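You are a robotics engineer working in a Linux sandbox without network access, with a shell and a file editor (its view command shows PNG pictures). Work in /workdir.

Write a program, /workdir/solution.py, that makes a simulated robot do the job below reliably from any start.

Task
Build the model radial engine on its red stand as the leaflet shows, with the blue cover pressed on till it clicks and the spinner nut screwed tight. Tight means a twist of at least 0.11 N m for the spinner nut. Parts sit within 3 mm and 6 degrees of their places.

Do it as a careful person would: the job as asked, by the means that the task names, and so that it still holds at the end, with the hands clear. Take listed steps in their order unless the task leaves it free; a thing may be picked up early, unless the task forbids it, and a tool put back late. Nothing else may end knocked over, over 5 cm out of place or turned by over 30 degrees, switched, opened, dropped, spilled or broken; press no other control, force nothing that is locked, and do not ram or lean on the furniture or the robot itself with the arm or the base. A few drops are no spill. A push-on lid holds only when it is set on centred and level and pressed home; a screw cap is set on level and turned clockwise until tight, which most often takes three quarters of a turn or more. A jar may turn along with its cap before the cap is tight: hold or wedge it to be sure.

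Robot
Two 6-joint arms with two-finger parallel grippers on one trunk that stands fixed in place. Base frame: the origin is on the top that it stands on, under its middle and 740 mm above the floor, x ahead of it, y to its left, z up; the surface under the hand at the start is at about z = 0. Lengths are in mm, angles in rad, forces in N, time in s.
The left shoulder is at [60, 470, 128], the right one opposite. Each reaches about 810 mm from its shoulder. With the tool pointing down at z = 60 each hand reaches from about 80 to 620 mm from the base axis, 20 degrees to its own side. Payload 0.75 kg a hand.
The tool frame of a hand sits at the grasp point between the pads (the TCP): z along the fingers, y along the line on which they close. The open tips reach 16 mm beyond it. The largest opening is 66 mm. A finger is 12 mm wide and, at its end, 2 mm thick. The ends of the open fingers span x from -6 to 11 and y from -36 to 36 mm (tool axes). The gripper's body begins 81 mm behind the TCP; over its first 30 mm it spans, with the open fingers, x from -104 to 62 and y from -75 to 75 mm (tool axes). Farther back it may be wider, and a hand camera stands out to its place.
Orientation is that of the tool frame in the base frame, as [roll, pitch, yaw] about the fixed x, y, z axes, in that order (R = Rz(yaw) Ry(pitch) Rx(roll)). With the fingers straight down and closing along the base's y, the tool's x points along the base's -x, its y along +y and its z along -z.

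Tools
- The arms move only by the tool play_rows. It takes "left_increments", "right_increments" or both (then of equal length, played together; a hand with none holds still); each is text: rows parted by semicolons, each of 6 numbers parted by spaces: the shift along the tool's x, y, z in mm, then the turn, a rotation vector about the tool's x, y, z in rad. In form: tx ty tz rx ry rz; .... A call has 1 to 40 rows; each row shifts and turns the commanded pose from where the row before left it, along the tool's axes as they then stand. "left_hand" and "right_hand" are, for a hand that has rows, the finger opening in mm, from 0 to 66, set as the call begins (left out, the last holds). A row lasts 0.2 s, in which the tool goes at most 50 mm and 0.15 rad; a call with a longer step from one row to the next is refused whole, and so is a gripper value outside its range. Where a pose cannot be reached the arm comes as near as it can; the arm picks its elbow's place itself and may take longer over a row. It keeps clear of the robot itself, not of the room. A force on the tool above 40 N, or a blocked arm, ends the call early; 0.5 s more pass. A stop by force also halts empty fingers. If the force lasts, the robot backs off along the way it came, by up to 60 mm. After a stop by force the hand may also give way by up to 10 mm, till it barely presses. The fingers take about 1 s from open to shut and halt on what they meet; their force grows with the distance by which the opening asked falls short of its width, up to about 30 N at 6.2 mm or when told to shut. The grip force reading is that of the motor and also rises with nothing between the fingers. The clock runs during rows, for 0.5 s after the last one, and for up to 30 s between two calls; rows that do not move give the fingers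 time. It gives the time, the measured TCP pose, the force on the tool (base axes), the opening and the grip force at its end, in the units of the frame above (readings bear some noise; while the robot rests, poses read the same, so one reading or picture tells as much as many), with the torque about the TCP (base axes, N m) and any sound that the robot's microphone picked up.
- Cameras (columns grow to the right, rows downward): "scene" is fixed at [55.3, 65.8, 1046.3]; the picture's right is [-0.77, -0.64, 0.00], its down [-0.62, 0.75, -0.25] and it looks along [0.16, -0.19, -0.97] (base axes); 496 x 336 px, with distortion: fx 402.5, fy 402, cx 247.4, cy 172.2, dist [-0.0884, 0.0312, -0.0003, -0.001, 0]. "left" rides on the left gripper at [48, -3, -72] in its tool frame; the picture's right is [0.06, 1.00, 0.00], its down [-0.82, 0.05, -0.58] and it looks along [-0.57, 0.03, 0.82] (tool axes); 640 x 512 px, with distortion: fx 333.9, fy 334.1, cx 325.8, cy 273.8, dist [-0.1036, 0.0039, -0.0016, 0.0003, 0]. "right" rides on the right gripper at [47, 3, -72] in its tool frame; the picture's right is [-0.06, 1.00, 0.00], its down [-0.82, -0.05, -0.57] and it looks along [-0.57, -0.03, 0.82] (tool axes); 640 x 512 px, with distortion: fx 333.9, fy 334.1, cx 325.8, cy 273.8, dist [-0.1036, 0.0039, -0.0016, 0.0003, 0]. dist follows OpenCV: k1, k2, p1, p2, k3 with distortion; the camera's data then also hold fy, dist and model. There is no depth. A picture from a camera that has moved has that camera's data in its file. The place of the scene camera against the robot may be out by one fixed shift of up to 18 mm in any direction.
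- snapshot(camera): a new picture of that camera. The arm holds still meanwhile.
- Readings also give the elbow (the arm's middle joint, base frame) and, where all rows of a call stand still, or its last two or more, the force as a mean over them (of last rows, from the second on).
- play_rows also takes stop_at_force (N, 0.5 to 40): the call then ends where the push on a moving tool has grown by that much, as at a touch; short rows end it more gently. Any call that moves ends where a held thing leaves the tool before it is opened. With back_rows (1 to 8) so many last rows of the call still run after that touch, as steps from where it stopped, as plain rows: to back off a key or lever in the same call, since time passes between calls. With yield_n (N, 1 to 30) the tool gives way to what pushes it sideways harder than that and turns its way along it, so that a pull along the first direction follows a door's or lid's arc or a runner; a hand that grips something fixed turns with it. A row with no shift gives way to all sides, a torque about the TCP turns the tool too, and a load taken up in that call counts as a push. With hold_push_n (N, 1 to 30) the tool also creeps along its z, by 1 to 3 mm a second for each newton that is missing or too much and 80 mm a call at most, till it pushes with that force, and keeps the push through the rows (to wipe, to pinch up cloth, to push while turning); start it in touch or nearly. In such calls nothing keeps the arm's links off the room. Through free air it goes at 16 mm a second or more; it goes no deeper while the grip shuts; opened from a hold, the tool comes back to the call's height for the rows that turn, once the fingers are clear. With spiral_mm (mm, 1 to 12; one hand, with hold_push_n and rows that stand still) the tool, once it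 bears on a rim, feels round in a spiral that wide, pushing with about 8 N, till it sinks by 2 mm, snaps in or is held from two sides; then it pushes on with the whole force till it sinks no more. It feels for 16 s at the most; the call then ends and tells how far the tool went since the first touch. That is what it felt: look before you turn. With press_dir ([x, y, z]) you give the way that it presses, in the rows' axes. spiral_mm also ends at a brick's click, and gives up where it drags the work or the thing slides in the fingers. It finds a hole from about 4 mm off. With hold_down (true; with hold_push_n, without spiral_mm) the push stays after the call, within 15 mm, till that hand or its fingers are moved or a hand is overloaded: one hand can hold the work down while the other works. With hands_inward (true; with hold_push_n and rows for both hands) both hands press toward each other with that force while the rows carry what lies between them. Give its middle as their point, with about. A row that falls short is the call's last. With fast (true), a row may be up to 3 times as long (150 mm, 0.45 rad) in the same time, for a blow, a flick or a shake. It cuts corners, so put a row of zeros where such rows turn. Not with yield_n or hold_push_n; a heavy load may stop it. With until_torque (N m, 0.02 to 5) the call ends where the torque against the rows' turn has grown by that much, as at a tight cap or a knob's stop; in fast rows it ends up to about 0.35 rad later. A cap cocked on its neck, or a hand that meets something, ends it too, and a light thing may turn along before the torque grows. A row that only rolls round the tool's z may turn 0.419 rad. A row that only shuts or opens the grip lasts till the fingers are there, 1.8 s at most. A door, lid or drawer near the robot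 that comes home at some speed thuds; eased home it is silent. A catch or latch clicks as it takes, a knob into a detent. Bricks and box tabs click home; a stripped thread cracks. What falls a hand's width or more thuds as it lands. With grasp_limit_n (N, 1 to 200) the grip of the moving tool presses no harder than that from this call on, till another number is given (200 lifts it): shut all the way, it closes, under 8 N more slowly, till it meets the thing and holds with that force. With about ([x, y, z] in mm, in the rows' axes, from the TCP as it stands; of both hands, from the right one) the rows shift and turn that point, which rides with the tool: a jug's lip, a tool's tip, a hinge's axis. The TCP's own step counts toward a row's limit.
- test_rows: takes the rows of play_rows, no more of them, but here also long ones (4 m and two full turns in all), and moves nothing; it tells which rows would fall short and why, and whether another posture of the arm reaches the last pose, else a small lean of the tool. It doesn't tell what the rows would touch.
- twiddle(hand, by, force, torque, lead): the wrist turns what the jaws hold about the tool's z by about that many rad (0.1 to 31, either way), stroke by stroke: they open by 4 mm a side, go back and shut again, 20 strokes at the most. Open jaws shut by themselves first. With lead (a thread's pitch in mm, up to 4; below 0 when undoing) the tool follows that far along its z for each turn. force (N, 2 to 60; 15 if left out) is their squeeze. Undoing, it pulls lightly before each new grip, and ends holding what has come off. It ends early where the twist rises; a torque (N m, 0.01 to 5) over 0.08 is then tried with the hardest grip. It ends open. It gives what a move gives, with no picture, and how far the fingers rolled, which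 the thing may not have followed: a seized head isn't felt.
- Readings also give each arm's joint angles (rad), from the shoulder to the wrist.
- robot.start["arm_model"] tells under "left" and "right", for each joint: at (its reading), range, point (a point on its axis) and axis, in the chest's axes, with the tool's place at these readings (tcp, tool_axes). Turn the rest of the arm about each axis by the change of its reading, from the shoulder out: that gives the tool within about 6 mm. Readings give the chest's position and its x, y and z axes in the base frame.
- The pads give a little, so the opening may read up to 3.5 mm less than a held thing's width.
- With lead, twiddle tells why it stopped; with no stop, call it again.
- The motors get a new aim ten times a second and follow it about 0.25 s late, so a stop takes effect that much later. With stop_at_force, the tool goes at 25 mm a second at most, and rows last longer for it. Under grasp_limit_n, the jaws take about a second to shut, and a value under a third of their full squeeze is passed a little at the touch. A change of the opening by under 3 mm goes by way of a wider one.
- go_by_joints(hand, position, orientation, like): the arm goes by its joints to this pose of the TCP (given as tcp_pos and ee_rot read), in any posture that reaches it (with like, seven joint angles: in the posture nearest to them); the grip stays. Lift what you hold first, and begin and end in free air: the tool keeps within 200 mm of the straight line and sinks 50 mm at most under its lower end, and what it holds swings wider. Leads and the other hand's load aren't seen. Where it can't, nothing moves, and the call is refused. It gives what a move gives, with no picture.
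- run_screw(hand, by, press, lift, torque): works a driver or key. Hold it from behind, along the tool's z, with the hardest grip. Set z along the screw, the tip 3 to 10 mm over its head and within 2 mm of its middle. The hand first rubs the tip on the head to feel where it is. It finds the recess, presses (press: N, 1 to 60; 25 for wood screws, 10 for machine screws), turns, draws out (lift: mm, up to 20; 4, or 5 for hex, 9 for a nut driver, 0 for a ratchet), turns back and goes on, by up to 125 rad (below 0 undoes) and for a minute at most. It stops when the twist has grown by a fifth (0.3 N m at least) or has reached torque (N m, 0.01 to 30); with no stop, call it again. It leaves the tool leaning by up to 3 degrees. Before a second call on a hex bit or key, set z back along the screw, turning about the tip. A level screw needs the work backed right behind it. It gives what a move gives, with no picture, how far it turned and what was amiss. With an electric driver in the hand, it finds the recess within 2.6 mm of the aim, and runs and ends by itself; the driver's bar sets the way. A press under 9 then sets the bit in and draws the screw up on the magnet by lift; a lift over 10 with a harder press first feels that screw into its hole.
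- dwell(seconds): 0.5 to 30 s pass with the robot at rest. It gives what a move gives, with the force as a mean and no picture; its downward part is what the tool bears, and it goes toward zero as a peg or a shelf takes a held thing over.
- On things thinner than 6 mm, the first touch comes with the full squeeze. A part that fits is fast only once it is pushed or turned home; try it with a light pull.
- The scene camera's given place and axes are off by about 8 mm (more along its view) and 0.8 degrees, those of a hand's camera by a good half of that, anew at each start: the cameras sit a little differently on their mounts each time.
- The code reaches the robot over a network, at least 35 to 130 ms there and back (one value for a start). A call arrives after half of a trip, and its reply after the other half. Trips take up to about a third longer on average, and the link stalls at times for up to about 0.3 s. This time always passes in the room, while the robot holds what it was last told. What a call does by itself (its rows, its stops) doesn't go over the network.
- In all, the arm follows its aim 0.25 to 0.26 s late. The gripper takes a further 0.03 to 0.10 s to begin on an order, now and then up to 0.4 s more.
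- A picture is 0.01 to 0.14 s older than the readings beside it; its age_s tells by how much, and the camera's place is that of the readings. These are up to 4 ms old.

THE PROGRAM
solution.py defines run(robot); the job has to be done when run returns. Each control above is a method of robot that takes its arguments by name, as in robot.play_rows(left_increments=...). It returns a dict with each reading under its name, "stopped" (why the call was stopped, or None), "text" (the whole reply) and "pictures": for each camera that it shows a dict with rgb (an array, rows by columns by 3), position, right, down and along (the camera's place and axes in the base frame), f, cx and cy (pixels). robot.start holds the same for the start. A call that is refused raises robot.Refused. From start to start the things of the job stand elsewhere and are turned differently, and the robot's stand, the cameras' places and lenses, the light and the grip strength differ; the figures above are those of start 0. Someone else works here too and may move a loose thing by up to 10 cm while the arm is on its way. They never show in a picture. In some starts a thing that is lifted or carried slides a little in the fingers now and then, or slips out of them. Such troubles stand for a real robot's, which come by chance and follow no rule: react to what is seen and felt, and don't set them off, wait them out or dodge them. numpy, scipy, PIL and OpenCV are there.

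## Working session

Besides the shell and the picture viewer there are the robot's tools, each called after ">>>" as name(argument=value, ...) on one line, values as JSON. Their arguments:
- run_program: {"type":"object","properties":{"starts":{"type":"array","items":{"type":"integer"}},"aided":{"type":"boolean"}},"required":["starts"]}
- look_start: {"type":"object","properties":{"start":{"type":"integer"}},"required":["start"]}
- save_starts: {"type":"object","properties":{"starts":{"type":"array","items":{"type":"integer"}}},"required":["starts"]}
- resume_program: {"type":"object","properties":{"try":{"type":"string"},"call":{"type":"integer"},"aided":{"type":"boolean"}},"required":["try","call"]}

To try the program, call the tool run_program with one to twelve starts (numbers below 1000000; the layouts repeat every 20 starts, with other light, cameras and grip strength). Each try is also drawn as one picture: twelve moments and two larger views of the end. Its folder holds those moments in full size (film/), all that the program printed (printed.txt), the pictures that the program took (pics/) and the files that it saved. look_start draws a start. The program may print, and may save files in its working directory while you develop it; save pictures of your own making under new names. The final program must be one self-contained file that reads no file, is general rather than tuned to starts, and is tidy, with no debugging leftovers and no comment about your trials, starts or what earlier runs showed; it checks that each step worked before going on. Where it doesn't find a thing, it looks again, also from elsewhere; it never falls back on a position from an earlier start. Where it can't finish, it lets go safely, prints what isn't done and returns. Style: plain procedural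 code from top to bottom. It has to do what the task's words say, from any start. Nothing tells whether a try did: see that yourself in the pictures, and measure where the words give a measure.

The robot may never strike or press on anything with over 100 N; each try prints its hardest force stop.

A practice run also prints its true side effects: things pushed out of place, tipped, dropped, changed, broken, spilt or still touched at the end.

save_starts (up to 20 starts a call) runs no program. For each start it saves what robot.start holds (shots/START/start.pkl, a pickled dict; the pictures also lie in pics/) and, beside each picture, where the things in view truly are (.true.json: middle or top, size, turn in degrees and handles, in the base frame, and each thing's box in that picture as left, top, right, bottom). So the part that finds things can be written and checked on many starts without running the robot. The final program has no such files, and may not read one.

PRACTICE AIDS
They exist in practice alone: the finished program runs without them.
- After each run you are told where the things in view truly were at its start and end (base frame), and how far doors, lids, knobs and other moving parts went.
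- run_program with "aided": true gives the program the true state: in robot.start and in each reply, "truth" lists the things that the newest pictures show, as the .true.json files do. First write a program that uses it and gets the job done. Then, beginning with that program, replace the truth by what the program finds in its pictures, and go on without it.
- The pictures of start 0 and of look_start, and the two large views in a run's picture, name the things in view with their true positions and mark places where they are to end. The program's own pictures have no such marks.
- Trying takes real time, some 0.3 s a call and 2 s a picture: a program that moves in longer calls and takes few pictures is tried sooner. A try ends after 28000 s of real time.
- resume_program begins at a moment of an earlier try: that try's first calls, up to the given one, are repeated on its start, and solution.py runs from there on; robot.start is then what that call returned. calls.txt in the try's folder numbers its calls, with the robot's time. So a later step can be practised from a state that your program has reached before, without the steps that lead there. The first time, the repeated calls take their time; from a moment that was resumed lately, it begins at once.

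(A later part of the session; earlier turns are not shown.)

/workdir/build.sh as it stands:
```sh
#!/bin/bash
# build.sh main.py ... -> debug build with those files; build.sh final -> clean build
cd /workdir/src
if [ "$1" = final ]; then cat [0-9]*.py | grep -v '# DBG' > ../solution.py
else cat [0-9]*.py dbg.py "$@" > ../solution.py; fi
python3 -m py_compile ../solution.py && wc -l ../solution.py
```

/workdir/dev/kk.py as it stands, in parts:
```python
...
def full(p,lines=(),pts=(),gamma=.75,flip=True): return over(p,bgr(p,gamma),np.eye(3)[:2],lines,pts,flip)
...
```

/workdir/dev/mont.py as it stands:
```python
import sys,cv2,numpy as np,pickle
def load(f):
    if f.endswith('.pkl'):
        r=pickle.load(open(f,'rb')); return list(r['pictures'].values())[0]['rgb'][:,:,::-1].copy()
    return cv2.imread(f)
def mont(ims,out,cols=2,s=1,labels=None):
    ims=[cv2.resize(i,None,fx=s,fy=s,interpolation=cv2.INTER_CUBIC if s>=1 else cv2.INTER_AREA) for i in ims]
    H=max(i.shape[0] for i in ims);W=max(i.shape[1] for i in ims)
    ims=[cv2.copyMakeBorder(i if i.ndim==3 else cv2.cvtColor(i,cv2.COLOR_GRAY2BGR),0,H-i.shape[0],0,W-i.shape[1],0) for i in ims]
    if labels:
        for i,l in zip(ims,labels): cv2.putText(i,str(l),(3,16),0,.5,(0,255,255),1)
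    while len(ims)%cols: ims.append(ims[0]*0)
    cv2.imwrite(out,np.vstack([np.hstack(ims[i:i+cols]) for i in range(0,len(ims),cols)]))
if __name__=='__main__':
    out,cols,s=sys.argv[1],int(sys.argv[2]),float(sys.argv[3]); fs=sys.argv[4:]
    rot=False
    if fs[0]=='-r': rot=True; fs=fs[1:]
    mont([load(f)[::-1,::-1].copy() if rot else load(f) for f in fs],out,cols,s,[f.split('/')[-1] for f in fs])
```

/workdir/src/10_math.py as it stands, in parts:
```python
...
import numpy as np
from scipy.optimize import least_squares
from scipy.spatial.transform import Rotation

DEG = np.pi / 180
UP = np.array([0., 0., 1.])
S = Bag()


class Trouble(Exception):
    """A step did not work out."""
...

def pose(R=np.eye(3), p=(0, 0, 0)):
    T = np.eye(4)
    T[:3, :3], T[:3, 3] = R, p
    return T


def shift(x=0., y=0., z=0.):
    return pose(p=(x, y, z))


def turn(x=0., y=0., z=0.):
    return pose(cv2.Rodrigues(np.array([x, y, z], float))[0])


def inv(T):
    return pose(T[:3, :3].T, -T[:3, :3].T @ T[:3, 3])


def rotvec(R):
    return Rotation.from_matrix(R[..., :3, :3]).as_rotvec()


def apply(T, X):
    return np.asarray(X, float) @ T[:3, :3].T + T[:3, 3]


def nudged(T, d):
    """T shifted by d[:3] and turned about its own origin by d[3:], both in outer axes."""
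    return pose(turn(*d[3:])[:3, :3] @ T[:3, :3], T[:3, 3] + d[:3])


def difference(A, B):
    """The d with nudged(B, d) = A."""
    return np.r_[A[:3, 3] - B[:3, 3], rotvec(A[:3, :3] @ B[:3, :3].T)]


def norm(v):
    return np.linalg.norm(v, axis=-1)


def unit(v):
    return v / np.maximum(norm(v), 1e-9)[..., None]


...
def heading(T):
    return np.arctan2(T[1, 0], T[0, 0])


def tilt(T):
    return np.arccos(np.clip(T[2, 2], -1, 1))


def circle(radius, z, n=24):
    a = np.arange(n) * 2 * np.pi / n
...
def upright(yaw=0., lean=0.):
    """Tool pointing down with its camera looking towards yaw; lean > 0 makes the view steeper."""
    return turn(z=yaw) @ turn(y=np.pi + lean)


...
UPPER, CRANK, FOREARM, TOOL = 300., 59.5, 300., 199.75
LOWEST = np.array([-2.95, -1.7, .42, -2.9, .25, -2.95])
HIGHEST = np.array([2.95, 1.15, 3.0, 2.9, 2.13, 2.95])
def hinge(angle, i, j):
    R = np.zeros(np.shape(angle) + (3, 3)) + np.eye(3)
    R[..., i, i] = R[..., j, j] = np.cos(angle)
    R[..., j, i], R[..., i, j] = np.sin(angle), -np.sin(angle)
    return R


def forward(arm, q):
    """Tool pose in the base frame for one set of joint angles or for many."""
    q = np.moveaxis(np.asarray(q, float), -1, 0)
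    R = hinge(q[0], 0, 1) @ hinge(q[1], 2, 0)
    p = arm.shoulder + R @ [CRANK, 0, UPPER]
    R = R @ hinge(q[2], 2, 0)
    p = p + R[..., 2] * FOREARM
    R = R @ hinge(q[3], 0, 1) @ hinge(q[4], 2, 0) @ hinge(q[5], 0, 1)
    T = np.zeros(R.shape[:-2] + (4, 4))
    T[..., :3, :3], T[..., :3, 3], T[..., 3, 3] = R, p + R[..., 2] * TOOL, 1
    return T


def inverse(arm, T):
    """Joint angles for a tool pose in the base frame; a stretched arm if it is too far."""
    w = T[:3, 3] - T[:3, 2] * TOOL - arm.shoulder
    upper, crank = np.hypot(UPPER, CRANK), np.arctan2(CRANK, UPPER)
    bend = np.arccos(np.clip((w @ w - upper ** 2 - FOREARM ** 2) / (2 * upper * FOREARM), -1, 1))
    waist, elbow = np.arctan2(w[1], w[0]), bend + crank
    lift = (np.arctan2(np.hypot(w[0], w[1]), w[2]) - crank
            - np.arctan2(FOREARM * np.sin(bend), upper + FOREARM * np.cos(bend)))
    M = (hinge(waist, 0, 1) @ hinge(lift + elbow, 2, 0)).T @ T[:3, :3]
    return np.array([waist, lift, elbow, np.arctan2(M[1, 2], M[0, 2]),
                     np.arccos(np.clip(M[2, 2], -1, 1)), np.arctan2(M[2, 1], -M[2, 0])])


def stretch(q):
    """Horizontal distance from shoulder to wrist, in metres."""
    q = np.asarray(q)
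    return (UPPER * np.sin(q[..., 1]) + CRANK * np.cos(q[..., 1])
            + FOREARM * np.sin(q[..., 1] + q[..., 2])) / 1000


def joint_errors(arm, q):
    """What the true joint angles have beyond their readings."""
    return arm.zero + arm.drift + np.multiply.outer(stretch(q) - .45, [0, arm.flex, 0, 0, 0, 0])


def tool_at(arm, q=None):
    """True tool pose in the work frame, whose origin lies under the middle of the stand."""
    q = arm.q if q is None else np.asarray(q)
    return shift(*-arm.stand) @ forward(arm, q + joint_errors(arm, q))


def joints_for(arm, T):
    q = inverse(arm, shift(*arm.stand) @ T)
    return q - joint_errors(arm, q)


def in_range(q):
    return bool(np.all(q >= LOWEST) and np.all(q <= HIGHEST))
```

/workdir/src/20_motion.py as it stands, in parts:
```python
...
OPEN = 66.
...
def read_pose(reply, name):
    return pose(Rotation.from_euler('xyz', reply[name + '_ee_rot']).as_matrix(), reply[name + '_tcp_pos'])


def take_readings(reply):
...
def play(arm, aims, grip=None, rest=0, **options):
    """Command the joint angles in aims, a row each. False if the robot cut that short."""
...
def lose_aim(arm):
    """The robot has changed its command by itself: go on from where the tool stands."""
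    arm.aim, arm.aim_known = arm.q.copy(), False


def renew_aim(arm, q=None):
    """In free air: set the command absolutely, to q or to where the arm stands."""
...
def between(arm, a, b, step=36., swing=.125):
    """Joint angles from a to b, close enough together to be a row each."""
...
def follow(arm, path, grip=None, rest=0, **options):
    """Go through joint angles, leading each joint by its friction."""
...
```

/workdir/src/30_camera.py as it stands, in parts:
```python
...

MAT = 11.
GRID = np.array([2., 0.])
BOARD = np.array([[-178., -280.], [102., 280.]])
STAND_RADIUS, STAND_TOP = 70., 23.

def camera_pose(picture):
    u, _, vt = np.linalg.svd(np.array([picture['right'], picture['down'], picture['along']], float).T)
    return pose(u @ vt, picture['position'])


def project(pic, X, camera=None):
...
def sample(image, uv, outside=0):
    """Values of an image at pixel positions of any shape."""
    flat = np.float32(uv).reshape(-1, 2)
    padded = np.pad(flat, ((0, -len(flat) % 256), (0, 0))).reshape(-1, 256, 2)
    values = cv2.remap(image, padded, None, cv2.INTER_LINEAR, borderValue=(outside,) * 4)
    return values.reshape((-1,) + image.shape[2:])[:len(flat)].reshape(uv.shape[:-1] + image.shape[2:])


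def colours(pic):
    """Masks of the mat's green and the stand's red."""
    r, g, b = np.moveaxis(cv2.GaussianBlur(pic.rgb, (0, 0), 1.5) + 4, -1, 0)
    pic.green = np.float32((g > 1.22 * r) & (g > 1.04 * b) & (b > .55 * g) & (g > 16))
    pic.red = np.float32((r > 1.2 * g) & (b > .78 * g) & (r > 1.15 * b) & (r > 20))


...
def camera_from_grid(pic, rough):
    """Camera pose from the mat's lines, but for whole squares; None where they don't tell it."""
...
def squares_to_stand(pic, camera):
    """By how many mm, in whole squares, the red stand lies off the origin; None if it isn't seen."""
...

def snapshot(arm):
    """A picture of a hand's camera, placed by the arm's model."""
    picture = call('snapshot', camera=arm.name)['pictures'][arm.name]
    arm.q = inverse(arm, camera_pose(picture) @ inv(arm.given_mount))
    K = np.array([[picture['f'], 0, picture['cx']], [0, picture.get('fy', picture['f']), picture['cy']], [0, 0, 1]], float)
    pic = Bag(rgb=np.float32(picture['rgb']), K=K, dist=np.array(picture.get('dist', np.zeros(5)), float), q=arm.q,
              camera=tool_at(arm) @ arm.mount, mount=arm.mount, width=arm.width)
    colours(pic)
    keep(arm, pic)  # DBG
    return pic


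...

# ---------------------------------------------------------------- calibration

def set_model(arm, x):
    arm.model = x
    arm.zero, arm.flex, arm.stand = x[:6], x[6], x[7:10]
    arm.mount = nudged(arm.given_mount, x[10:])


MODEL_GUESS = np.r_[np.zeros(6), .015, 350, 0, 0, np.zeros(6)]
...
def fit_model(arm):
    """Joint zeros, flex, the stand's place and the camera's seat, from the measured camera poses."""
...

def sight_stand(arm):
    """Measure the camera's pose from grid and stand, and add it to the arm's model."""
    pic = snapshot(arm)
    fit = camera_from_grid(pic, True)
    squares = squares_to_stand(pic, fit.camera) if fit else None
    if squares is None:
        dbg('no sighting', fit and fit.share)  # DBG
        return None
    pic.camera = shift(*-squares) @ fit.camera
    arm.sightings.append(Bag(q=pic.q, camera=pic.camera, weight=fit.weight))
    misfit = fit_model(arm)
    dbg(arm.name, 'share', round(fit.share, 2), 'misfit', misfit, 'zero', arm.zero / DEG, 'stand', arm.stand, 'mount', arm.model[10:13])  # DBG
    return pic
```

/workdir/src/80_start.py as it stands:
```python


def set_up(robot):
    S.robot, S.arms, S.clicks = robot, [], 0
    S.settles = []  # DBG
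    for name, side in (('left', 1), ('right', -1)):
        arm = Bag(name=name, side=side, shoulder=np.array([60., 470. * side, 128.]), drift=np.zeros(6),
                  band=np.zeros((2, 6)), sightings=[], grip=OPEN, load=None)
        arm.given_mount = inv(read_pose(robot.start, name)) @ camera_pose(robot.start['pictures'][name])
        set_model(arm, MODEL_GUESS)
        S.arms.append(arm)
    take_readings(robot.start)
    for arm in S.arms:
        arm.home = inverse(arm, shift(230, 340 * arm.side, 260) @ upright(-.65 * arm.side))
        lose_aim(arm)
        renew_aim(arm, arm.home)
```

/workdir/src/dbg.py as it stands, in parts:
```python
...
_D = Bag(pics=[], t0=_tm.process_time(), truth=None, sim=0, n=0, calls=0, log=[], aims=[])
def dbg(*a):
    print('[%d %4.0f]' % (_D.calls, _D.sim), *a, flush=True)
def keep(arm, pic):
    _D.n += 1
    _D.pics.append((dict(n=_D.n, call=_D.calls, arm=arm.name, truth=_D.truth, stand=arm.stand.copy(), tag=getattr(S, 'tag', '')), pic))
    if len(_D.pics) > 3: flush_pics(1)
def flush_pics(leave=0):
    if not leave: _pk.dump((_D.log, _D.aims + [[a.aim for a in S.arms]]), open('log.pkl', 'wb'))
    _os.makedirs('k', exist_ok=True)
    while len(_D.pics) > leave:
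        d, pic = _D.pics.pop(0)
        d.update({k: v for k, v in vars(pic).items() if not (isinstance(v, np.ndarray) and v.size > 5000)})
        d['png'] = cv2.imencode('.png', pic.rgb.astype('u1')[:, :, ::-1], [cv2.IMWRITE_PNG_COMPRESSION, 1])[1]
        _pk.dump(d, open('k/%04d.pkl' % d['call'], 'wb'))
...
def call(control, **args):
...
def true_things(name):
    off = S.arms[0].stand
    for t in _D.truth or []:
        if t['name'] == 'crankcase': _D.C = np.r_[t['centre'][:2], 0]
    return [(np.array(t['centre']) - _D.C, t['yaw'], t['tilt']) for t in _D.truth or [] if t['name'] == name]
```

View /workdir/v/a.png

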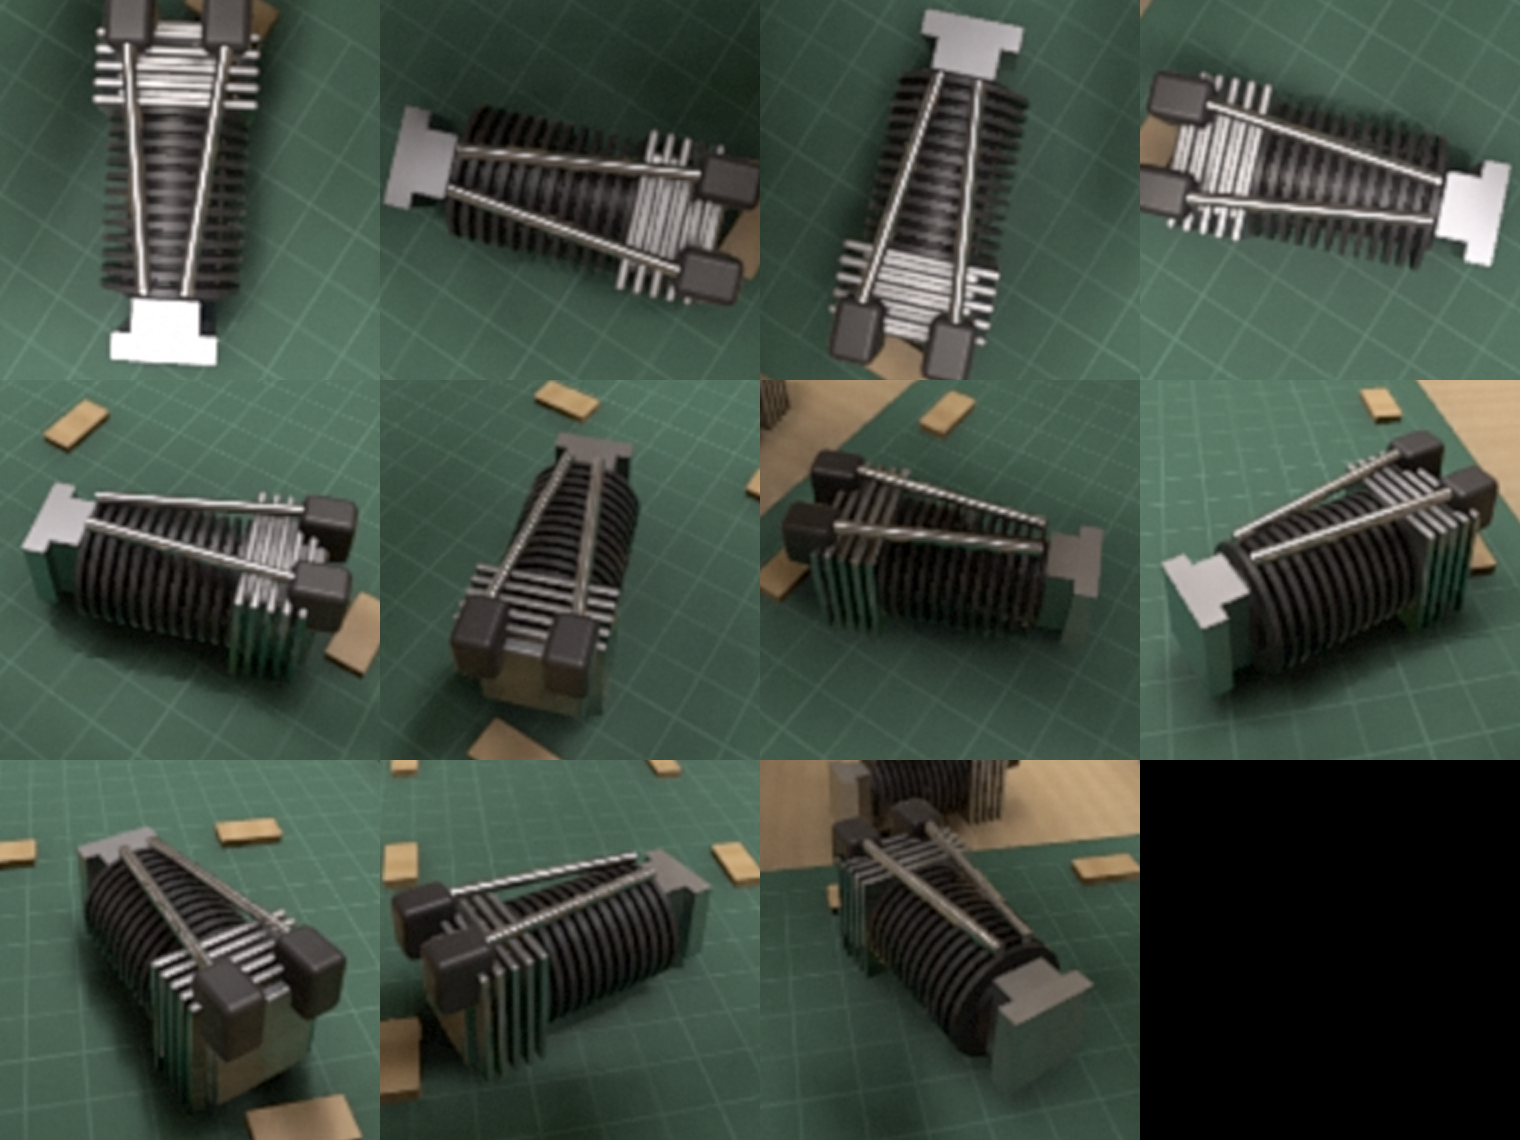

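View /workdir/v/b.png

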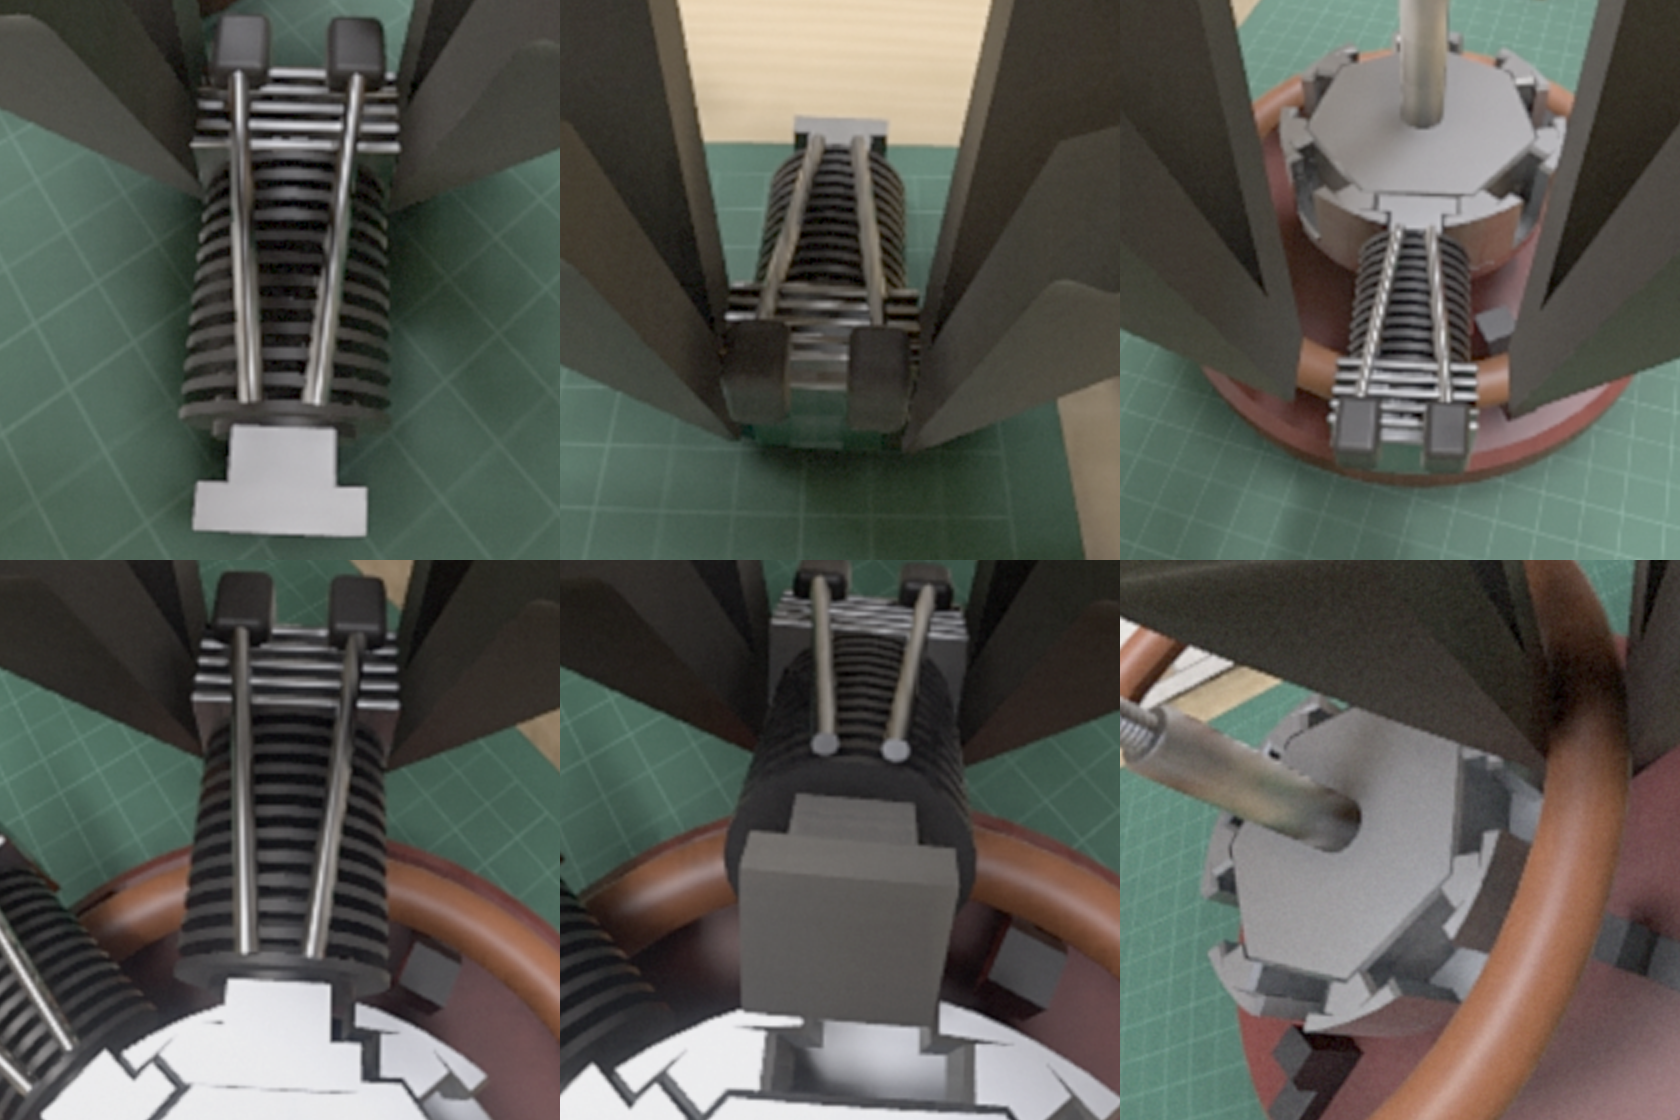

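```bash
cd /workdir; python3 - <<'E'
s=open('src/10_math.py').read()
s=s.replace('''from scipy.optimize import least_squares
''','''from scipy.ndimage import map_coordinates
from scipy.optimize import least_squares
from scipy.spatial import ConvexHull
''')
s=s.replace('''S = Bag()
''','''S = Bag()
RANDOM = np.random.default_rng(0)
''')
s=s.replace('''def pose(R=np.eye(3), p=(0, 0, 0)):
    T = np.eye(4)
    T[:3, :3], T[:3, 3] = R, p
    return T
''','''def pose(R=np.eye(3), p=(0, 0, 0)):
    T = np.zeros(np.broadcast_shapes(np.shape(R)[:-2], np.shape(p)[:-1]) + (4, 4))
    T[..., :3, :3], T[..., :3, 3], T[..., 3, 3] = R, p, 1
    return T
''')
s=s.replace('''def inv(T):
    return pose(T[:3, :3].T, -T[:3, :3].T @ T[:3, 3])
''','''def inv(T):
    R = np.swapaxes(T[..., :3, :3], -1, -2)
    return pose(R, -(R @ T[..., :3, 3:])[..., 0])
''')
s=s.replace('''def apply(T, X):
    return np.asarray(X, float) @ T[:3, :3].T + T[:3, 3]
''','''def apply(T, X):
    """Points moved by one pose, or a row of points for each of many poses."""
    return np.asarray(X, float) @ np.swapaxes(T[..., :3, :3], -1, -2) + (T[:3, 3] if T.ndim == 2 else T[..., None, :3, 3])
''')
s=s.replace('''    return pose(turn(*d[3:])[:3, :3] @ T[:3, :3], T[:3, 3] + d[:3])
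''','''    return pose(Rotation.from_rotvec(d[..., 3:]).as_matrix() @ T[..., :3, :3], T[..., :3, 3] + d[..., :3])
''')
s=s.replace('''    return np.r_[A[:3, 3] - B[:3, 3], rotvec(A[:3, :3] @ B[:3, :3].T)]
''','''    return np.concatenate([(A - B)[..., :3, 3], rotvec(A @ inv(B))], -1)
''')
s=s.replace('''    return np.arctan2(T[1, 0], T[0, 0])''','''    return np.arctan2(T[..., 1, 0], T[..., 0, 0])''')
s=s.replace('''np.clip(T[2, 2], -1, 1))


def circle''','''np.clip(T[..., 2, 2], -1, 1))


def circle''')
s=s.replace('''    T = np.zeros(R.shape[:-2] + (4, 4))
    T[..., :3, :3], T[..., :3, 3], T[..., 3, 3] = R, p + R[..., 2] * TOOL, 1
    return T
''','''    return pose(R, p + R[..., 2] * TOOL)
''')
a=s.index('def inverse(arm, T):'); b=s.index('def stretch(q):')
s=s[:a]+'''def inverse(arm, T):
    """Joint angles for tool poses in the base frame; a stretched arm where they are too far."""
    x, y, z = np.moveaxis(T[..., :3, 3] - T[..., :3, 2] * TOOL - arm.shoulder, -1, 0)
    upper, crank = np.hypot(UPPER, CRANK), np.arctan2(CRANK, UPPER)
    bend = np.arccos(np.clip((x * x + y * y + z * z - upper ** 2 - FOREARM ** 2) / (2 * upper * FOREARM), -1, 1))
    waist, elbow = np.arctan2(y, x), bend + crank
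    lift = np.arctan2(np.hypot(x, y), z) - crank - np.arctan2(FOREARM * np.sin(bend), upper + FOREARM * np.cos(bend))
    M = np.swapaxes(hinge(waist, 0, 1) @ hinge(lift + elbow, 2, 0), -1, -2) @ T[..., :3, :3]
    return np.stack([waist, lift, elbow, np.arctan2(M[..., 1, 2], M[..., 0, 2]),
                     np.arccos(np.clip(M[..., 2, 2], -1, 1)), np.arctan2(M[..., 2, 1], -M[..., 2, 0])], -1)


'''+s[b:]
s=s.replace('''    return bool(np.all(q >= LOWEST) and np.all(q <= HIGHEST))''','''    return np.all((q >= LOWEST) & (q <= HIGHEST), -1)''')
s=s.replace('''    q = inverse(arm, shift(*arm.stand) @ T)
    return q - joint_errors(arm, q)
''','''    q = inverse(arm, shift(*arm.stand) @ T)
    return q - joint_errors(arm, q - arm.zero)
''')
open('src/10_math.py','w').write(s)
E
cat > src/15_shapes.py <<'E'


# ---------------------------------------------------------------- shapes

SECTOR = 2 * np.pi / 7
FAR = 14.


def solid(corners, triangles, distance, paint, T=np.eye(4)):
    """A piece of a shape: its mesh, wound outwards, its signed distance and its colour."""
    return Bag(corners=apply(T, corners), triangles=np.array(triangles), paint=paint,
               distance=lambda X: distance(apply(inv(T), X)))


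def hull(corners, paint, T=np.eye(4)):
    corners = np.array(corners, float)
    convex = ConvexHull(corners)
    planes, triangles = convex.equations, convex.simplices
    a, b, c = corners[triangles.T]
    inwards = np.sum(np.cross(b - a, c - a) * planes[:, :3], 1) < 0
    triangles = np.where(inwards[:, None], triangles[:, ::-1], triangles)
    return solid(corners, triangles, lambda X: (X @ planes[:, :3].T + planes[:, 3]).max(-1), paint, T)


def prism(outline, low, high, paint, T=np.eye(4)):
    return hull([(x, y, z) for x, y, *_ in outline for z in (low, high)], paint, T)


def box(xs, ys, zs, paint, T=np.eye(4)):
    return prism([(x, y) for x in xs for y in ys], *zs, paint, T)


def lathe(profile, paint, T=np.eye(4)):
    """A body turned about z; its profile of (r, z) runs anticlockwise."""
    a = np.array(profile, float)
    b = np.roll(a, -1, 0)
    n = int(np.clip(12 * np.sqrt(a[:, 0].max()), 16, 80))
    i, j = [m.ravel() for m in np.mgrid[:len(a), :n]]
    quads = np.c_[i * n + j, i * n + (j + 1) % n, (i + 1) % len(a) * n + (j + 1) % n, (i + 1) % len(a) * n + j]

    def distance(X):
        p = np.stack([np.hypot(X[..., 0], X[..., 1]) + 1e-6, X[..., 2]], -1)
        nearest, inside = np.inf, False
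        for c, d in zip(a, b - a):
            e = p - c
            if c[0] or d[0]:
                nearest = np.minimum(nearest, norm(e - np.clip(e @ d / (d @ d), 0, 1)[..., None] * d))
            inside = inside ^ (((e[..., 1] >= 0) != (e[..., 1] >= d[1])) & ((e[..., 0] * d[1] - e[..., 1] * d[0]) * d[1] < 0))
        return np.where(inside, -nearest, nearest)

    return solid(np.vstack([circle(r, z, n) for r, z in a]), np.vstack([quads[:, :3], quads[:, [0, 2, 3]]]), distance, paint, T)


def tube(inner, outer, low, high, paint, T=np.eye(4)):
    return lathe([(inner, low), (outer, low), (outer, high), (inner, high)], paint, T)


def rod(a, b, radius, paint):
    d = np.array(b, float) - a
    return tube(0, radius, 0, norm(d), paint, shift(*a) @ turn(z=np.arctan2(d[1], d[0])) @ turn(y=np.arccos(unit(d)[2])))


def spread(weights, count):
    """count indices, spread evenly over the weights, and how far into its own weight each one lies."""
    total = np.cumsum(weights)
    at = (np.arange(count) + .5) * total[-1] / count
    index = np.searchsorted(total, at)
    return index, (total[index] - at) / weights[index]


def skin_and_edges(piece, density):
    """Points on the faces (point, normal) and on the edges (point, direction, both faces' normals)."""
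    a, b, c = piece.corners[piece.triangles.T]
    area = norm(np.cross(b - a, c - a)) / 2
    normals, real = unit(np.cross(b - a, c - a)), np.nonzero(area > 1e-6)[0]
    i, u = spread(area, int(area.sum() * density) + 8)
    u, v = np.sqrt(u)[:, None], (np.arange(len(i)) * .618034 % 1)[:, None]
    skin = np.stack([a[i] + u * ((1 - v) * (b - a)[i] + v * (c - a)[i]), normals[i]], 1)
    owner = {(t[k], t[k - 1]): f for f, t in zip(real, piece.triangles[real].tolist()) for k in range(3)}
    m, n, f, g = np.array([(m, n, f, owner[n, m]) for (m, n), f in owner.items()
                           if m < n and (n, m) in owner and normals[f] @ normals[owner[n, m]] < .9999]).T
    d = piece.corners[n] - piece.corners[m]
    i, u = spread(norm(d), int(norm(d).sum() * np.sqrt(density)) + 8)
    return skin, np.stack([piece.corners[m[i]] + u[:, None] * d[i], unit(d[i]), normals[f[i]], normals[g[i]]], 1)


def shape(pieces, density=.6, **facts):
    """Pieces joined: points on the faces and edges that lie bare, and a grid of signed distances."""
    corners = np.vstack([p.corners for p in pieces])
    low = np.floor(corners.min(0) - FAR)
    field = np.full(np.int32(corners.max(0) + FAR + 2 - low), FAR, np.float32)
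    for p in pieces:
        cells = tuple(slice(int(a), int(b)) for a, b in zip(p.corners.min(0) - FAR - low, p.corners.max(0) + FAR + 1 - low))
        field[cells] = np.minimum(field[cells], p.distance(np.moveaxis(np.mgrid[cells], 0, -1) + low))

    def bare(X):
        return np.min([p.distance(X) for p in pieces], 0) > .02

    skins, edges = zip(*[skin_and_edges(p, density) for p in pieces])
    paints = np.concatenate([[p.paint] * len(s) for p, s in zip(pieces, skins)])
    skin, edges = np.vstack(skins), np.vstack(edges)
    shown = bare(skin[:, 0] + .3 * skin[:, 1])
    a, b = edges[:, 2], edges[:, 3]
    aside = .3 * unit(a - b) * (np.sum(a * b, 1) < .9)[:, None] + .1 * unit(a + b)
    edges = edges[bare(edges[:, 0] + aside) & bare(edges[:, 0] - aside + .2 * unit(a + b))]
    return Bag(field=field, low=low, skin=skin[shown, 0], normals=skin[shown, 1], paints=paints[shown], edges=edges,
               corners=corners[ConvexHull(corners).vertices], radius=norm(corners).max(), aspects={}, **facts)


def distance_to(kind, X):
    """Signed distance from points in a shape's own frame to that shape, FAR at the most."""
    return map_coordinates(kind.field, np.moveaxis(X - kind.low, -1, 0), order=1, cval=FAR)


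def cylinder_pieces():
    along = turn(y=np.pi / 2)
    pieces = [box((-28.5, -24.2), (-8, 8), (-9, 9), 'steel'), box((-24.5, -18.5), (-5, 5), (-9, 9), 'steel'),
              tube(0, 11, -18.7, 11.5, 'black', along), box((11.5, 24), (-12, 12), (-12, 12), 'steel')]
    for s in (-1, 1):
        pieces += [box((19.5, 28.5), (4 * s, 11.5 * s), (6, 16), 'black'), rod((-16, 3 * s, 13), (19.5, 7.3 * s, 14.5), 1.1, 'steel')]
    return pieces


def crankcase_pieces():
    pieces = [lathe([(0, 11), (70, 11), (70, 20), (67, 23), (0, 23)], 'red'), tube(0, 33, 43, 48, 'steel'), tube(0, 20, 23, 43, 'black'),
              prism(circle(24.5 / np.cos(SECTOR / 2), 0, 7), 47, 67, 'steel', turn(z=SECTOR / 2)),
              tube(0, 5, 66, 106, 'steel'), tube(0, 3, 105, 135, 'steel')]
    for k in range(7):
        pieces.append(prism([(24, 8.75), (31.8, 8.75), (29.7, 14.3), (26.7, 19.4), (21.8, 13.3)], 47, 66.5, 'steel', turn(z=k * SECTOR)))
        pieces += [box((29.5, 32.4), (5.75 * s, 9 * s), (47, 66.5), 'steel', turn(z=k * SECTOR)) for s in (-1, 1)]
    for k in (.5, 2.5, 4.5, 5.5):
        pieces += [box((43, 63), (-4, 4), (22, 33), 'black', turn(z=k * SECTOR)), box((43, 50), (-4, 4), (22, 44), 'black', turn(z=k * SECTOR))]
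    return pieces


def propeller_pieces():
    stations = [(10, 7, 4.5, 30), (35, 9, 3.5, 28), (70, 13, 2.5, 20), (105, 11, 1.8, 14), (126, 6, 1.2, 11), (134, 1, .6, 10)]
    sections = [apply(shift(x, 0, 6) @ turn(x=pitch * DEG) @ turn(y=np.pi / 2), circle(1, 0, 12) * [thick, wide, 0])
                for x, wide, thick, pitch in stations]
    return [tube(3.3, 12.5, 0, 12, 'wood')] + [hull(np.vstack(pair), 'wood', turn(z=a)) for pair in zip(sections, sections[1:]) for a in (0, np.pi)]


def make_kinds():
    """The kit. Round parts have their origin in the middle of their underside."""
    return Bag(
        crankcase=shape(crankcase_pieces(), .4, name='crankcase'),
        exhaust=shape([lathe(circle(5, 0, 20)[:, :2] + [56.5, 5], 'copper')], .3, name='exhaust ring'),
        cylinder=shape(cylinder_pieces(), name='finned cylinder'),
        cover=shape([lathe([(5.5, 0), (32, 0), (32, 6), (15.5, 9), (15.5, 20), (5.5, 20)], 'blue')], name='blue cover'),
        ignition=shape([tube(16.2, 22.5, 0, 9, 'brass')], name='ignition ring'),
        housing=shape([lathe([(5.3, 0), (16, 0), (15.7, 5), (14.6, 10), (12.7, 14.5), (10, 18), (5.3, 18)], 'steel')], name='gear housing'),
        propeller=shape(propeller_pieces(), .3, name='wooden propeller'),
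        spacer=shape([tube(3.5, 11.5, 0, 8, 'black')], name='hub spacer'),
        nut=shape([prism(circle(13, 0, 12), 0, 9.5, 'brass'),
                   lathe([(0, 9), (12, 9), (11.3, 13), (9.2, 17.5), (5.5, 21.8), (2, 23.7), (0, 24)], 'brass')], name='spinner nut'))


FINGER = np.array([(x, y, z) for xs, ys, z in (((-2, 9), (0, 2), 16), ((-30, 30), (4, 28), -50), ((-30, 30), (5, 40), -81))
                   for x in xs for y in ys], float)


def make_hand():
    """Points on a finger, on the gripper's body and along the wrist, in tool axes."""
    tip = FINGER[:4] + (FINGER[4:8] - FINGER[:4]) * .4
    finger = np.vstack([skin_and_edges(hull(corners, ''), density)[1][:, 0]
                        for corners, density in ((np.vstack([FINGER[:4], tip]), .3), (np.vstack([tip, FINGER[4:]]), .02))]
                       + [skin_and_edges(hull(np.vstack([FINGER[:4], tip]), ''), .1)[0][:, 0],
                          skin_and_edges(hull(np.vstack([tip, FINGER[4:]]), ''), .012)[0][:, 0]])
    body = [box((-45, 30), (-75, 75), (-111, -81), ''), box((30, 64), (-22, 22), (-110, -68), ''),
            box((-120, -45), (-32, 32), (-145, -92), ''), box((-45, 45), (-40, 40), (-240, -111), '')]
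    return finger, np.vstack([points[:, 0] for piece in body for points in skin_and_edges(piece, .004)])
E
cat > src/25_world.py <<'E'


# ---------------------------------------------------------------- keeping clear

MAT = 11.
BOARD = np.array([[-178., -280.], [102., 280.]])
LEAFLET_FOOT, LEAFLET_SPAN, LEAFLET_LEAN = 118., 225., 26 * DEG
POLE_RADIUS = 48.


def off_board(X):
    """Signed distance from the board's outline."""
    d = np.abs(X[..., :2] - BOARD.mean(0)) - np.diff(BOARD, axis=0)[0] / 2
    return norm(np.maximum(d, 0)) + np.minimum(d.max(-1), 0)


def above_ground(X):
    out, up = off_board(X), X[..., 2] - MAT
    return np.minimum(X[..., 2], np.where((out > 0) & (up > 0), np.hypot(out, up), np.maximum(out, up)))


def off_furniture(X, stand):
    """Distance from the leaflet behind the board and from the camera's pole."""
    leaflet = np.maximum((LEAFLET_FOOT - X[..., 0]) * np.cos(LEAFLET_LEAN) + X[..., 2] * np.sin(LEAFLET_LEAN),
                         np.abs(X[..., 1]) - LEAFLET_SPAN)
    return np.minimum(leaflet, norm(X[..., :2] + stand[:2]) - POLE_RADIUS + np.clip(X[..., 2] - 50, 0, 15))


def off_things(X, but=()):
    """Distance from points to the nearest thing that isn't in a hand."""
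    d = np.full(X.shape[:-1], FAR)
    for thing in S.things:
        if thing.pose is not None and not thing.held and not any(thing is other for other in but):
            near = norm(X - thing.pose[:3, 3]) < thing.kind.radius + FAR
            if near.any():
                d[near] = np.minimum(d[near], distance_to(thing.kind, apply(inv(thing.pose), X[near])))
    return d


def fingers(width):
    one = S.finger + [0, width / 2, 0]
    return np.vstack([one, one * [1, -1, 1]])


def clearance(arm, T, width, load=None, but=()):
    """Least distance of the hand, and of what it carries, from everything, for each tool pose in T."""
    points = [fingers(width), S.body]
    if load:
        points.append(apply(load.in_hand, load.kind.skin[::len(load.kind.skin) // 300 + 1]))
    X = apply(T, np.vstack(points))
    return np.minimum(np.minimum(above_ground(X), off_furniture(X, arm.stand)), off_things(X, but)).min(-1)


def route(arm, goal, width):
    """Joint angles to goal, arched as high as it takes to stay clear; None if no arch does."""
    ends = clearance(arm, tool_at(arm, [arm.q, goal]), width, arm.load)
    rises = sorted(((a, b) for a in (0, .05, .11, .2, .35) for b in (0, .05, .11, .2, .35)), key=sum)
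    for first, last in rises:
        stops = [arm.q, arm.q - [0, first, 0, 0, 0, 0], goal - [0, last, 0, 0, 0, 0], goal]
        path = np.array([q for a, b in zip(stops, stops[1:]) for q in between(arm, a, b, 12, .1)])
        T = tool_at(arm, path)
        moved = np.r_[0, np.cumsum(norm(np.diff(apply(T, [(0, 0, 16), (-80, 0, -90)]), axis=0)).max(1))]
        margin = np.minimum(12, np.minimum(ends[0] - 1.5 + .2 * moved, ends[1] - 1.5 + .2 * (moved[-1] - moved)))
        if all(np.all(clearance(arm, T[k::4], width, arm.load) >= margin[k::4]) for k in range(min(4, len(T)))):
            return stops
    return None


def travel(arm, goal, grip=None):
    """Go through free air to the joint angles of goal."""
    for attempt in range(3):
        if not arm.aim_known:
            renew_aim(arm)
        width = arm.width if grip is None else max(grip, arm.width)
        stops = route(arm, goal, width)
        if stops is None:
            raise Trouble('no free way for the %s hand' % arm.name)
        pace = (22., .1) if arm.load else (36., .125)
        path = [q for a, b in zip(stops, stops[1:]) if np.any(a != b) for q in between(arm, a, b, *pace)]
        if follow(arm, path or [goal], grip, 2):
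            return
    raise Trouble('the %s arm was stopped on its way' % arm.name)
E
python3 - <<'E'
s=open('/workdir/src/30_camera.py').read()
s=s.replace('''MAT = 11.
GRID = np.array([2., 0.])
BOARD = np.array([[-178., -280.], [102., 280.]])
''','''GRID = np.array([2., 0.])
''')
open('/workdir/src/30_camera.py','w').write(s)
E
cat > /tmp/g.py <<'E'
from kk import *
import time
t=time.time(); Kd=make_kinds(); print(time.time()-t)
for n,k in vars(Kd).items(): print(n,k.field.shape,len(k.skin),len(k.edges),round(k.radius,1),k.field.min())
f,b=make_hand(); print(f.shape,b.shape)
E
./py /tmp/g.py
```

```text
2.393226146697998
crankcase (170, 170, 154) 23012 5049 135.0 -10.0
exhaust (153, 153, 40) 3337 4992 61.7 -4.9231467
cylinder (87, 54, 58) 3798 2320 34.6 -10.999999
cover (94, 93, 50) 5553 3239 32.6 -5.408326
ignition (75, 75, 39) 2237 1165 24.2 -3.113209
housing (62, 62, 48) 1962 1786 20.6 -5.0
propeller (298, 55, 42) 3753 3803 134.2 -4.5102506
spacer (53, 53, 38) 910 649 14.0 -3.8842258
nut (56, 56, 54) 1375 942 24.0 -7.0
(607, 3) (793, 3)
```

```bash
cd /workdir; python3 - <<'E'
s=open('/workdir/src/30_camera.py').read()
a=s.index('def snapshot(arm):'); b=s.index('# ---------------------------------------------------------------- calibration')
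s=s[:a]+'''def past_fingers(arm, width):
    """Mask of the pixels that the fingers leave free."""
    free = np.ones(arm.lens.size, np.float32)
    for points in np.split(fingers(width), 2):
        points = points[apply(inv(arm.mount), points)[:, 2] > 8]
        cv2.fillConvexPoly(free, cv2.convexHull(np.int32(project(arm.lens, points, arm.mount))), 0)
    return cv2.erode(free, np.ones((7, 7)))


def snapshot(arm):
    """A picture of a hand's camera, placed by the arm's model."""
    picture = call('snapshot', camera=arm.name)['pictures'][arm.name]
    arm.q = inverse(arm, camera_pose(picture) @ inv(arm.given_mount))
    pic = Bag(rgb=np.float32(picture['rgb']), K=arm.lens.K, dist=arm.lens.dist, q=arm.q,
              camera=tool_at(arm) @ arm.mount, mount=arm.mount, width=arm.width, free=past_fingers(arm, arm.width))
    colours(pic)
    keep(arm, pic)  # DBG
    return pic


def look(arm, learn=False):
    """A picture whose camera pose, and with it the arm's model nearby, is corrected by the grid."""
    arm.drift = np.zeros(6)
    pic = snapshot(arm)
    fit = camera_from_grid(pic, False)
    if fit:
        d = difference(fit.camera, pic.camera)
        d = np.linalg.solve(fit.weight + np.diag(1 / np.array([1, 1, 1, .004, .004, .004]) ** 2), fit.weight @ d)
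        dbg('   grid', d[:3], d[3:] / DEG, round(fit.share, 2))  # DBG
        if norm(d[:3]) < 4.5 and norm(d[3:]) < 1.5 * DEG:
            pic.camera, pic.grid = nudged(pic.camera, d), fit
            if learn:
                add_sighting(arm, pic, fit)
            else:
                arm.drift = np.clip(joints_for(arm, pic.camera @ inv(arm.mount)) - arm.q, -.06, .06)
    return pic


'''+s[b:]
a=s.index('def sight_stand(arm):')
s=s[:a]+'''def add_sighting(arm, pic, fit):
    arm.sightings.append(Bag(q=pic.q, camera=fit.camera, weight=fit.weight))
    misfit = fit_model(arm)
    dbg(arm.name, 'share', round(fit.share, 2), 'misfit', misfit, 'zero', arm.zero / DEG, 'stand', arm.stand, 'mount', arm.model[10:13])  # DBG


def sight_stand(arm):
    """Measure the camera's pose from grid and stand, and add it to the arm's model."""
    pic = snapshot(arm)
    fit = camera_from_grid(pic, True)
    squares = squares_to_stand(pic, fit.camera) if fit else None
    if squares is None:
        dbg('no sighting', fit and fit.share)  # DBG
        return None
    pic.camera = fit.camera = shift(*-squares) @ fit.camera
    pic.grid = fit
    add_sighting(arm, pic, fit)
    return pic


# ---------------------------------------------------------------- looking around

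SIGHT = np.array([-np.sin(17 * DEG), 0, np.cos(17 * DEG)])
STANCES = np.array([upright(yaw * DEG, lean * DEG) @ turn(x=roll * DEG)
                    for yaw in range(0, 360, 20) for lean in (-20, -5, 10, 25) for roll in (-20, 0, 20)])


def viewpoints(arm, target, distance):
    """Joint angles at which the hand's camera sees target from that far, clear of the fingers."""
    T = STANCES.copy()
    T[:, :3, 3] = target - T[:, :3, :3] @ (arm.mount[:3, 3] + distance * SIGHT)
    q = joints_for(arm, T)
    return q[in_range(q) & (q[:, 2] > .6)]


def novelty(q, earlier):
    return np.min([norm((q - e) * [1, 1, 1, 1, 1, .4]) for e in earlier] + [np.full(len(q), 1.2)], 0)


def go_to_best(arm, options, merit, width=OPEN):
    """Travel to the best of many joint angles that is free. False if none is."""
    for q in options[np.argsort(-merit)][:60]:
        if clearance(arm, tool_at(arm, q), width, arm.load) > 10 and route(arm, q, width):
            travel(arm, q, None if arm.load else width)
            return True
    return False


def calibrate(arm):
    pictures, tried = [], []
    while len(pictures) < 3:
        options = viewpoints(arm, [0, 15 * arm.side, STAND_TOP], 310)
        merit = novelty(options, tried) - .15 * norm(options - arm.q) - .8 * tilt(tool_at(arm, options))
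        if len(tried) == 9 or not go_to_best(arm, options, merit):
            raise Trouble('the %s camera does not find the red stand on its mat' % arm.name)
        tried.append(arm.q)
        pictures += filter(None, [sight_stand(arm)])
    return pictures


def covered(arm, camera, places):
    """Which places a camera sees well, or each of many cameras."""
    to = camera[..., None, :3, 3] - places
    free = sample(past_fingers(arm, OPEN), project(arm.lens, places, camera)) > .5
    engine = norm(places[:, :2] + to[..., :2] * (45 / to[..., 2:])) < 50
    return free & ~engine & (norm(to) < 420) & (unit(to)[..., 2] > .68)


def survey(arm, places, pictures, learn=False):
    """Add pictures until nearly every place is in two of them."""
    for _ in range(9):
        seen = sum((covered(arm, pic.camera, places) for pic in pictures), np.zeros(len(places)))
        want = np.maximum(2 - seen, 0) ** 2
        if want.sum() < .1 * len(places):
            break
        options = np.vstack([viewpoints(arm, target, 300) for target in RANDOM.choice(places, 8, p=want / want.sum())])
        gain = covered(arm, tool_at(arm, options) @ arm.mount, places) @ want
        merit = gain * (.3 + novelty(options, [pic.q for pic in pictures])) / (8 + norm(options - arm.q))
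        if not gain.any() or not go_to_best(arm, options, merit):
            break
        pictures.append(look(arm, learn))
    return pictures


def work_area(arm):
    """Places on this arm's half of the table."""
    x, y = np.meshgrid(np.arange(70, 580, 25.), np.arange(-20, 430, 25.) * arm.side)
    X = np.c_[x.ravel(), y.ravel(), np.full(x.size, 15.)] - arm.stand
    return X[(off_furniture(X, arm.stand) > 10) & (norm(X[:, :2]) > STAND_RADIUS)]
'''
open('/workdir/src/30_camera.py','w').write(s)
open('/workdir/src/80_start.py','w').write('''

def lens_of(picture):
    K = np.array([[picture['f'], 0, picture['cx']], [0, picture.get('fy', picture['f']), picture['cy']], [0, 0, 1]], float)
    return Bag(K=K, dist=np.array(picture.get('dist', np.zeros(5)), float), size=np.shape(picture['rgb'])[:2])


def set_up(robot):
    S.robot, S.arms, S.clicks = robot, [], 0
    S.settles = []  # DBG
    S.kinds = make_kinds()
    S.finger, S.body = make_hand()
    S.engine = Bag(kind=S.kinds.crankcase, pose=np.eye(4), held=False)
    S.things = [S.engine]
    for name, side in (('left', 1), ('right', -1)):
        picture = robot.start['pictures'][name]
        arm = Bag(name=name, side=side, shoulder=np.array([60., 470. * side, 128.]), drift=np.zeros(6),
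                  band=np.zeros((2, 6)), sightings=[], grip=OPEN, load=None, lens=lens_of(picture),
                  given_mount=inv(read_pose(robot.start, name)) @ camera_pose(picture))
        set_model(arm, MODEL_GUESS)
        arm.home = inverse(arm, shift(230, 340 * side, 260) @ upright(-.65 * side))
        S.arms.append(arm)
    take_readings(robot.start)
    for arm in S.arms:
        lose_aim(arm)
        renew_aim(arm, arm.home)
''')
s=open('/workdir/src/dbg.py').read()
s=s.replace("stand=arm.stand.copy(),","stand=arm.stand.copy(), given=arm.given_mount, model=arm.model.copy(),")
s+='''def true_pose(t):
    """rough pose of a true thing in the work frame"""
    name = t['name']; kind = [k for k in vars(S.kinds).values() if k.name == name]
    if not kind or name == 'crankcase': return None, None
    k = kind[0]; mid = (k.corners.min(0) + k.corners.max(0)) / 2
    return k, shift(*(np.array(t['centre']) - _D.C)) @ turn(z=t['yaw'] * DEG) @ shift(*-mid)
'''
open('/workdir/src/dbg.py','w').write(s)
E
grep -n "drift = " src/30_camera.py
cat > dev/x4.py <<'E'

def note_truth(known):
    true_things('crankcase')
    for t in _D.truth or []:
        k, T = true_pose(t)
        if k is None: continue
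        same = [a for a in known if a.kind is k and (k is not S.kinds.cylinder or norm(a.pose[:3, 3] - T[:3, 3]) < 15)]
        if same: same[0].pose = T
        else: known.append(Bag(kind=k, pose=T, held=False))
def run(robot):
    set_up(robot); _D.truth = robot.start['truth']
    global look
    look0 = look; true_things('crankcase')
    def look(arm, learn=False):
        p = look0(arm, learn); note_truth(S.things); return p
    try:
        for arm in S.arms:
            S.tag = 'survey'
            pics = survey(arm, work_area(arm), calibrate(arm), True); dbg(arm.name, 'pictures', len(pics))
            S.tag = 'close'
            for thing in list(S.things[1:]):
                p = thing.pose[:3, 3]
                if (p[1] + arm.stand[1]) * arm.side < 0: continue
                for dist, width in ((190, 66), (135, 46)):
                    S.tag = 'close %s %d %d' % (thing.kind.name, p[0], p[1])
                    target = p + [0, -50 * (thing.kind is S.kinds.exhaust), 5] + RANDOM.normal(0, 4, 3)
                    o = viewpoints(arm, target, dist)
                    if not len(o): dbg('no view', S.tag); continue
                    m = RANDOM.uniform(0, 1, len(o)) - (2 if dist < 150 else .5) * tilt(tool_at(arm, o)) - .1 * norm(o - arm.q)
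                    if go_to_best(arm, o, m, width): look(arm, True)
                    else: dbg('no way', S.tag)
            S.tag = 'engine'
            for az in RANDOM.uniform(0, 7, 3):
                o = viewpoints(arm, [25 * np.cos(az), 25 * np.sin(az), 67], 150)
                if len(o) and go_to_best(arm, o, RANDOM.uniform(0, 1, len(o)) - tilt(tool_at(arm, o)), 22): look(arm, True)
            S.tag = 'jitter'
            for i in range(4):
                play(arm, [arm.aim + RANDOM.normal(0, 1e-4, 6)], rest=2); look(arm)
            travel(arm, arm.home, OPEN)
    except Trouble as e:
        dbg('TROUBLE', e)
    finally:
        flush_pics()
E
./build.sh ../dev/x4.py
```

```text
162:    arm.drift = np.zeros(6)
174:                arm.drift = np.clip(joints_for(arm, pic.camera @ inv(arm.mount)) - arm.q, -.06, .06)
983 ../solution.py
```

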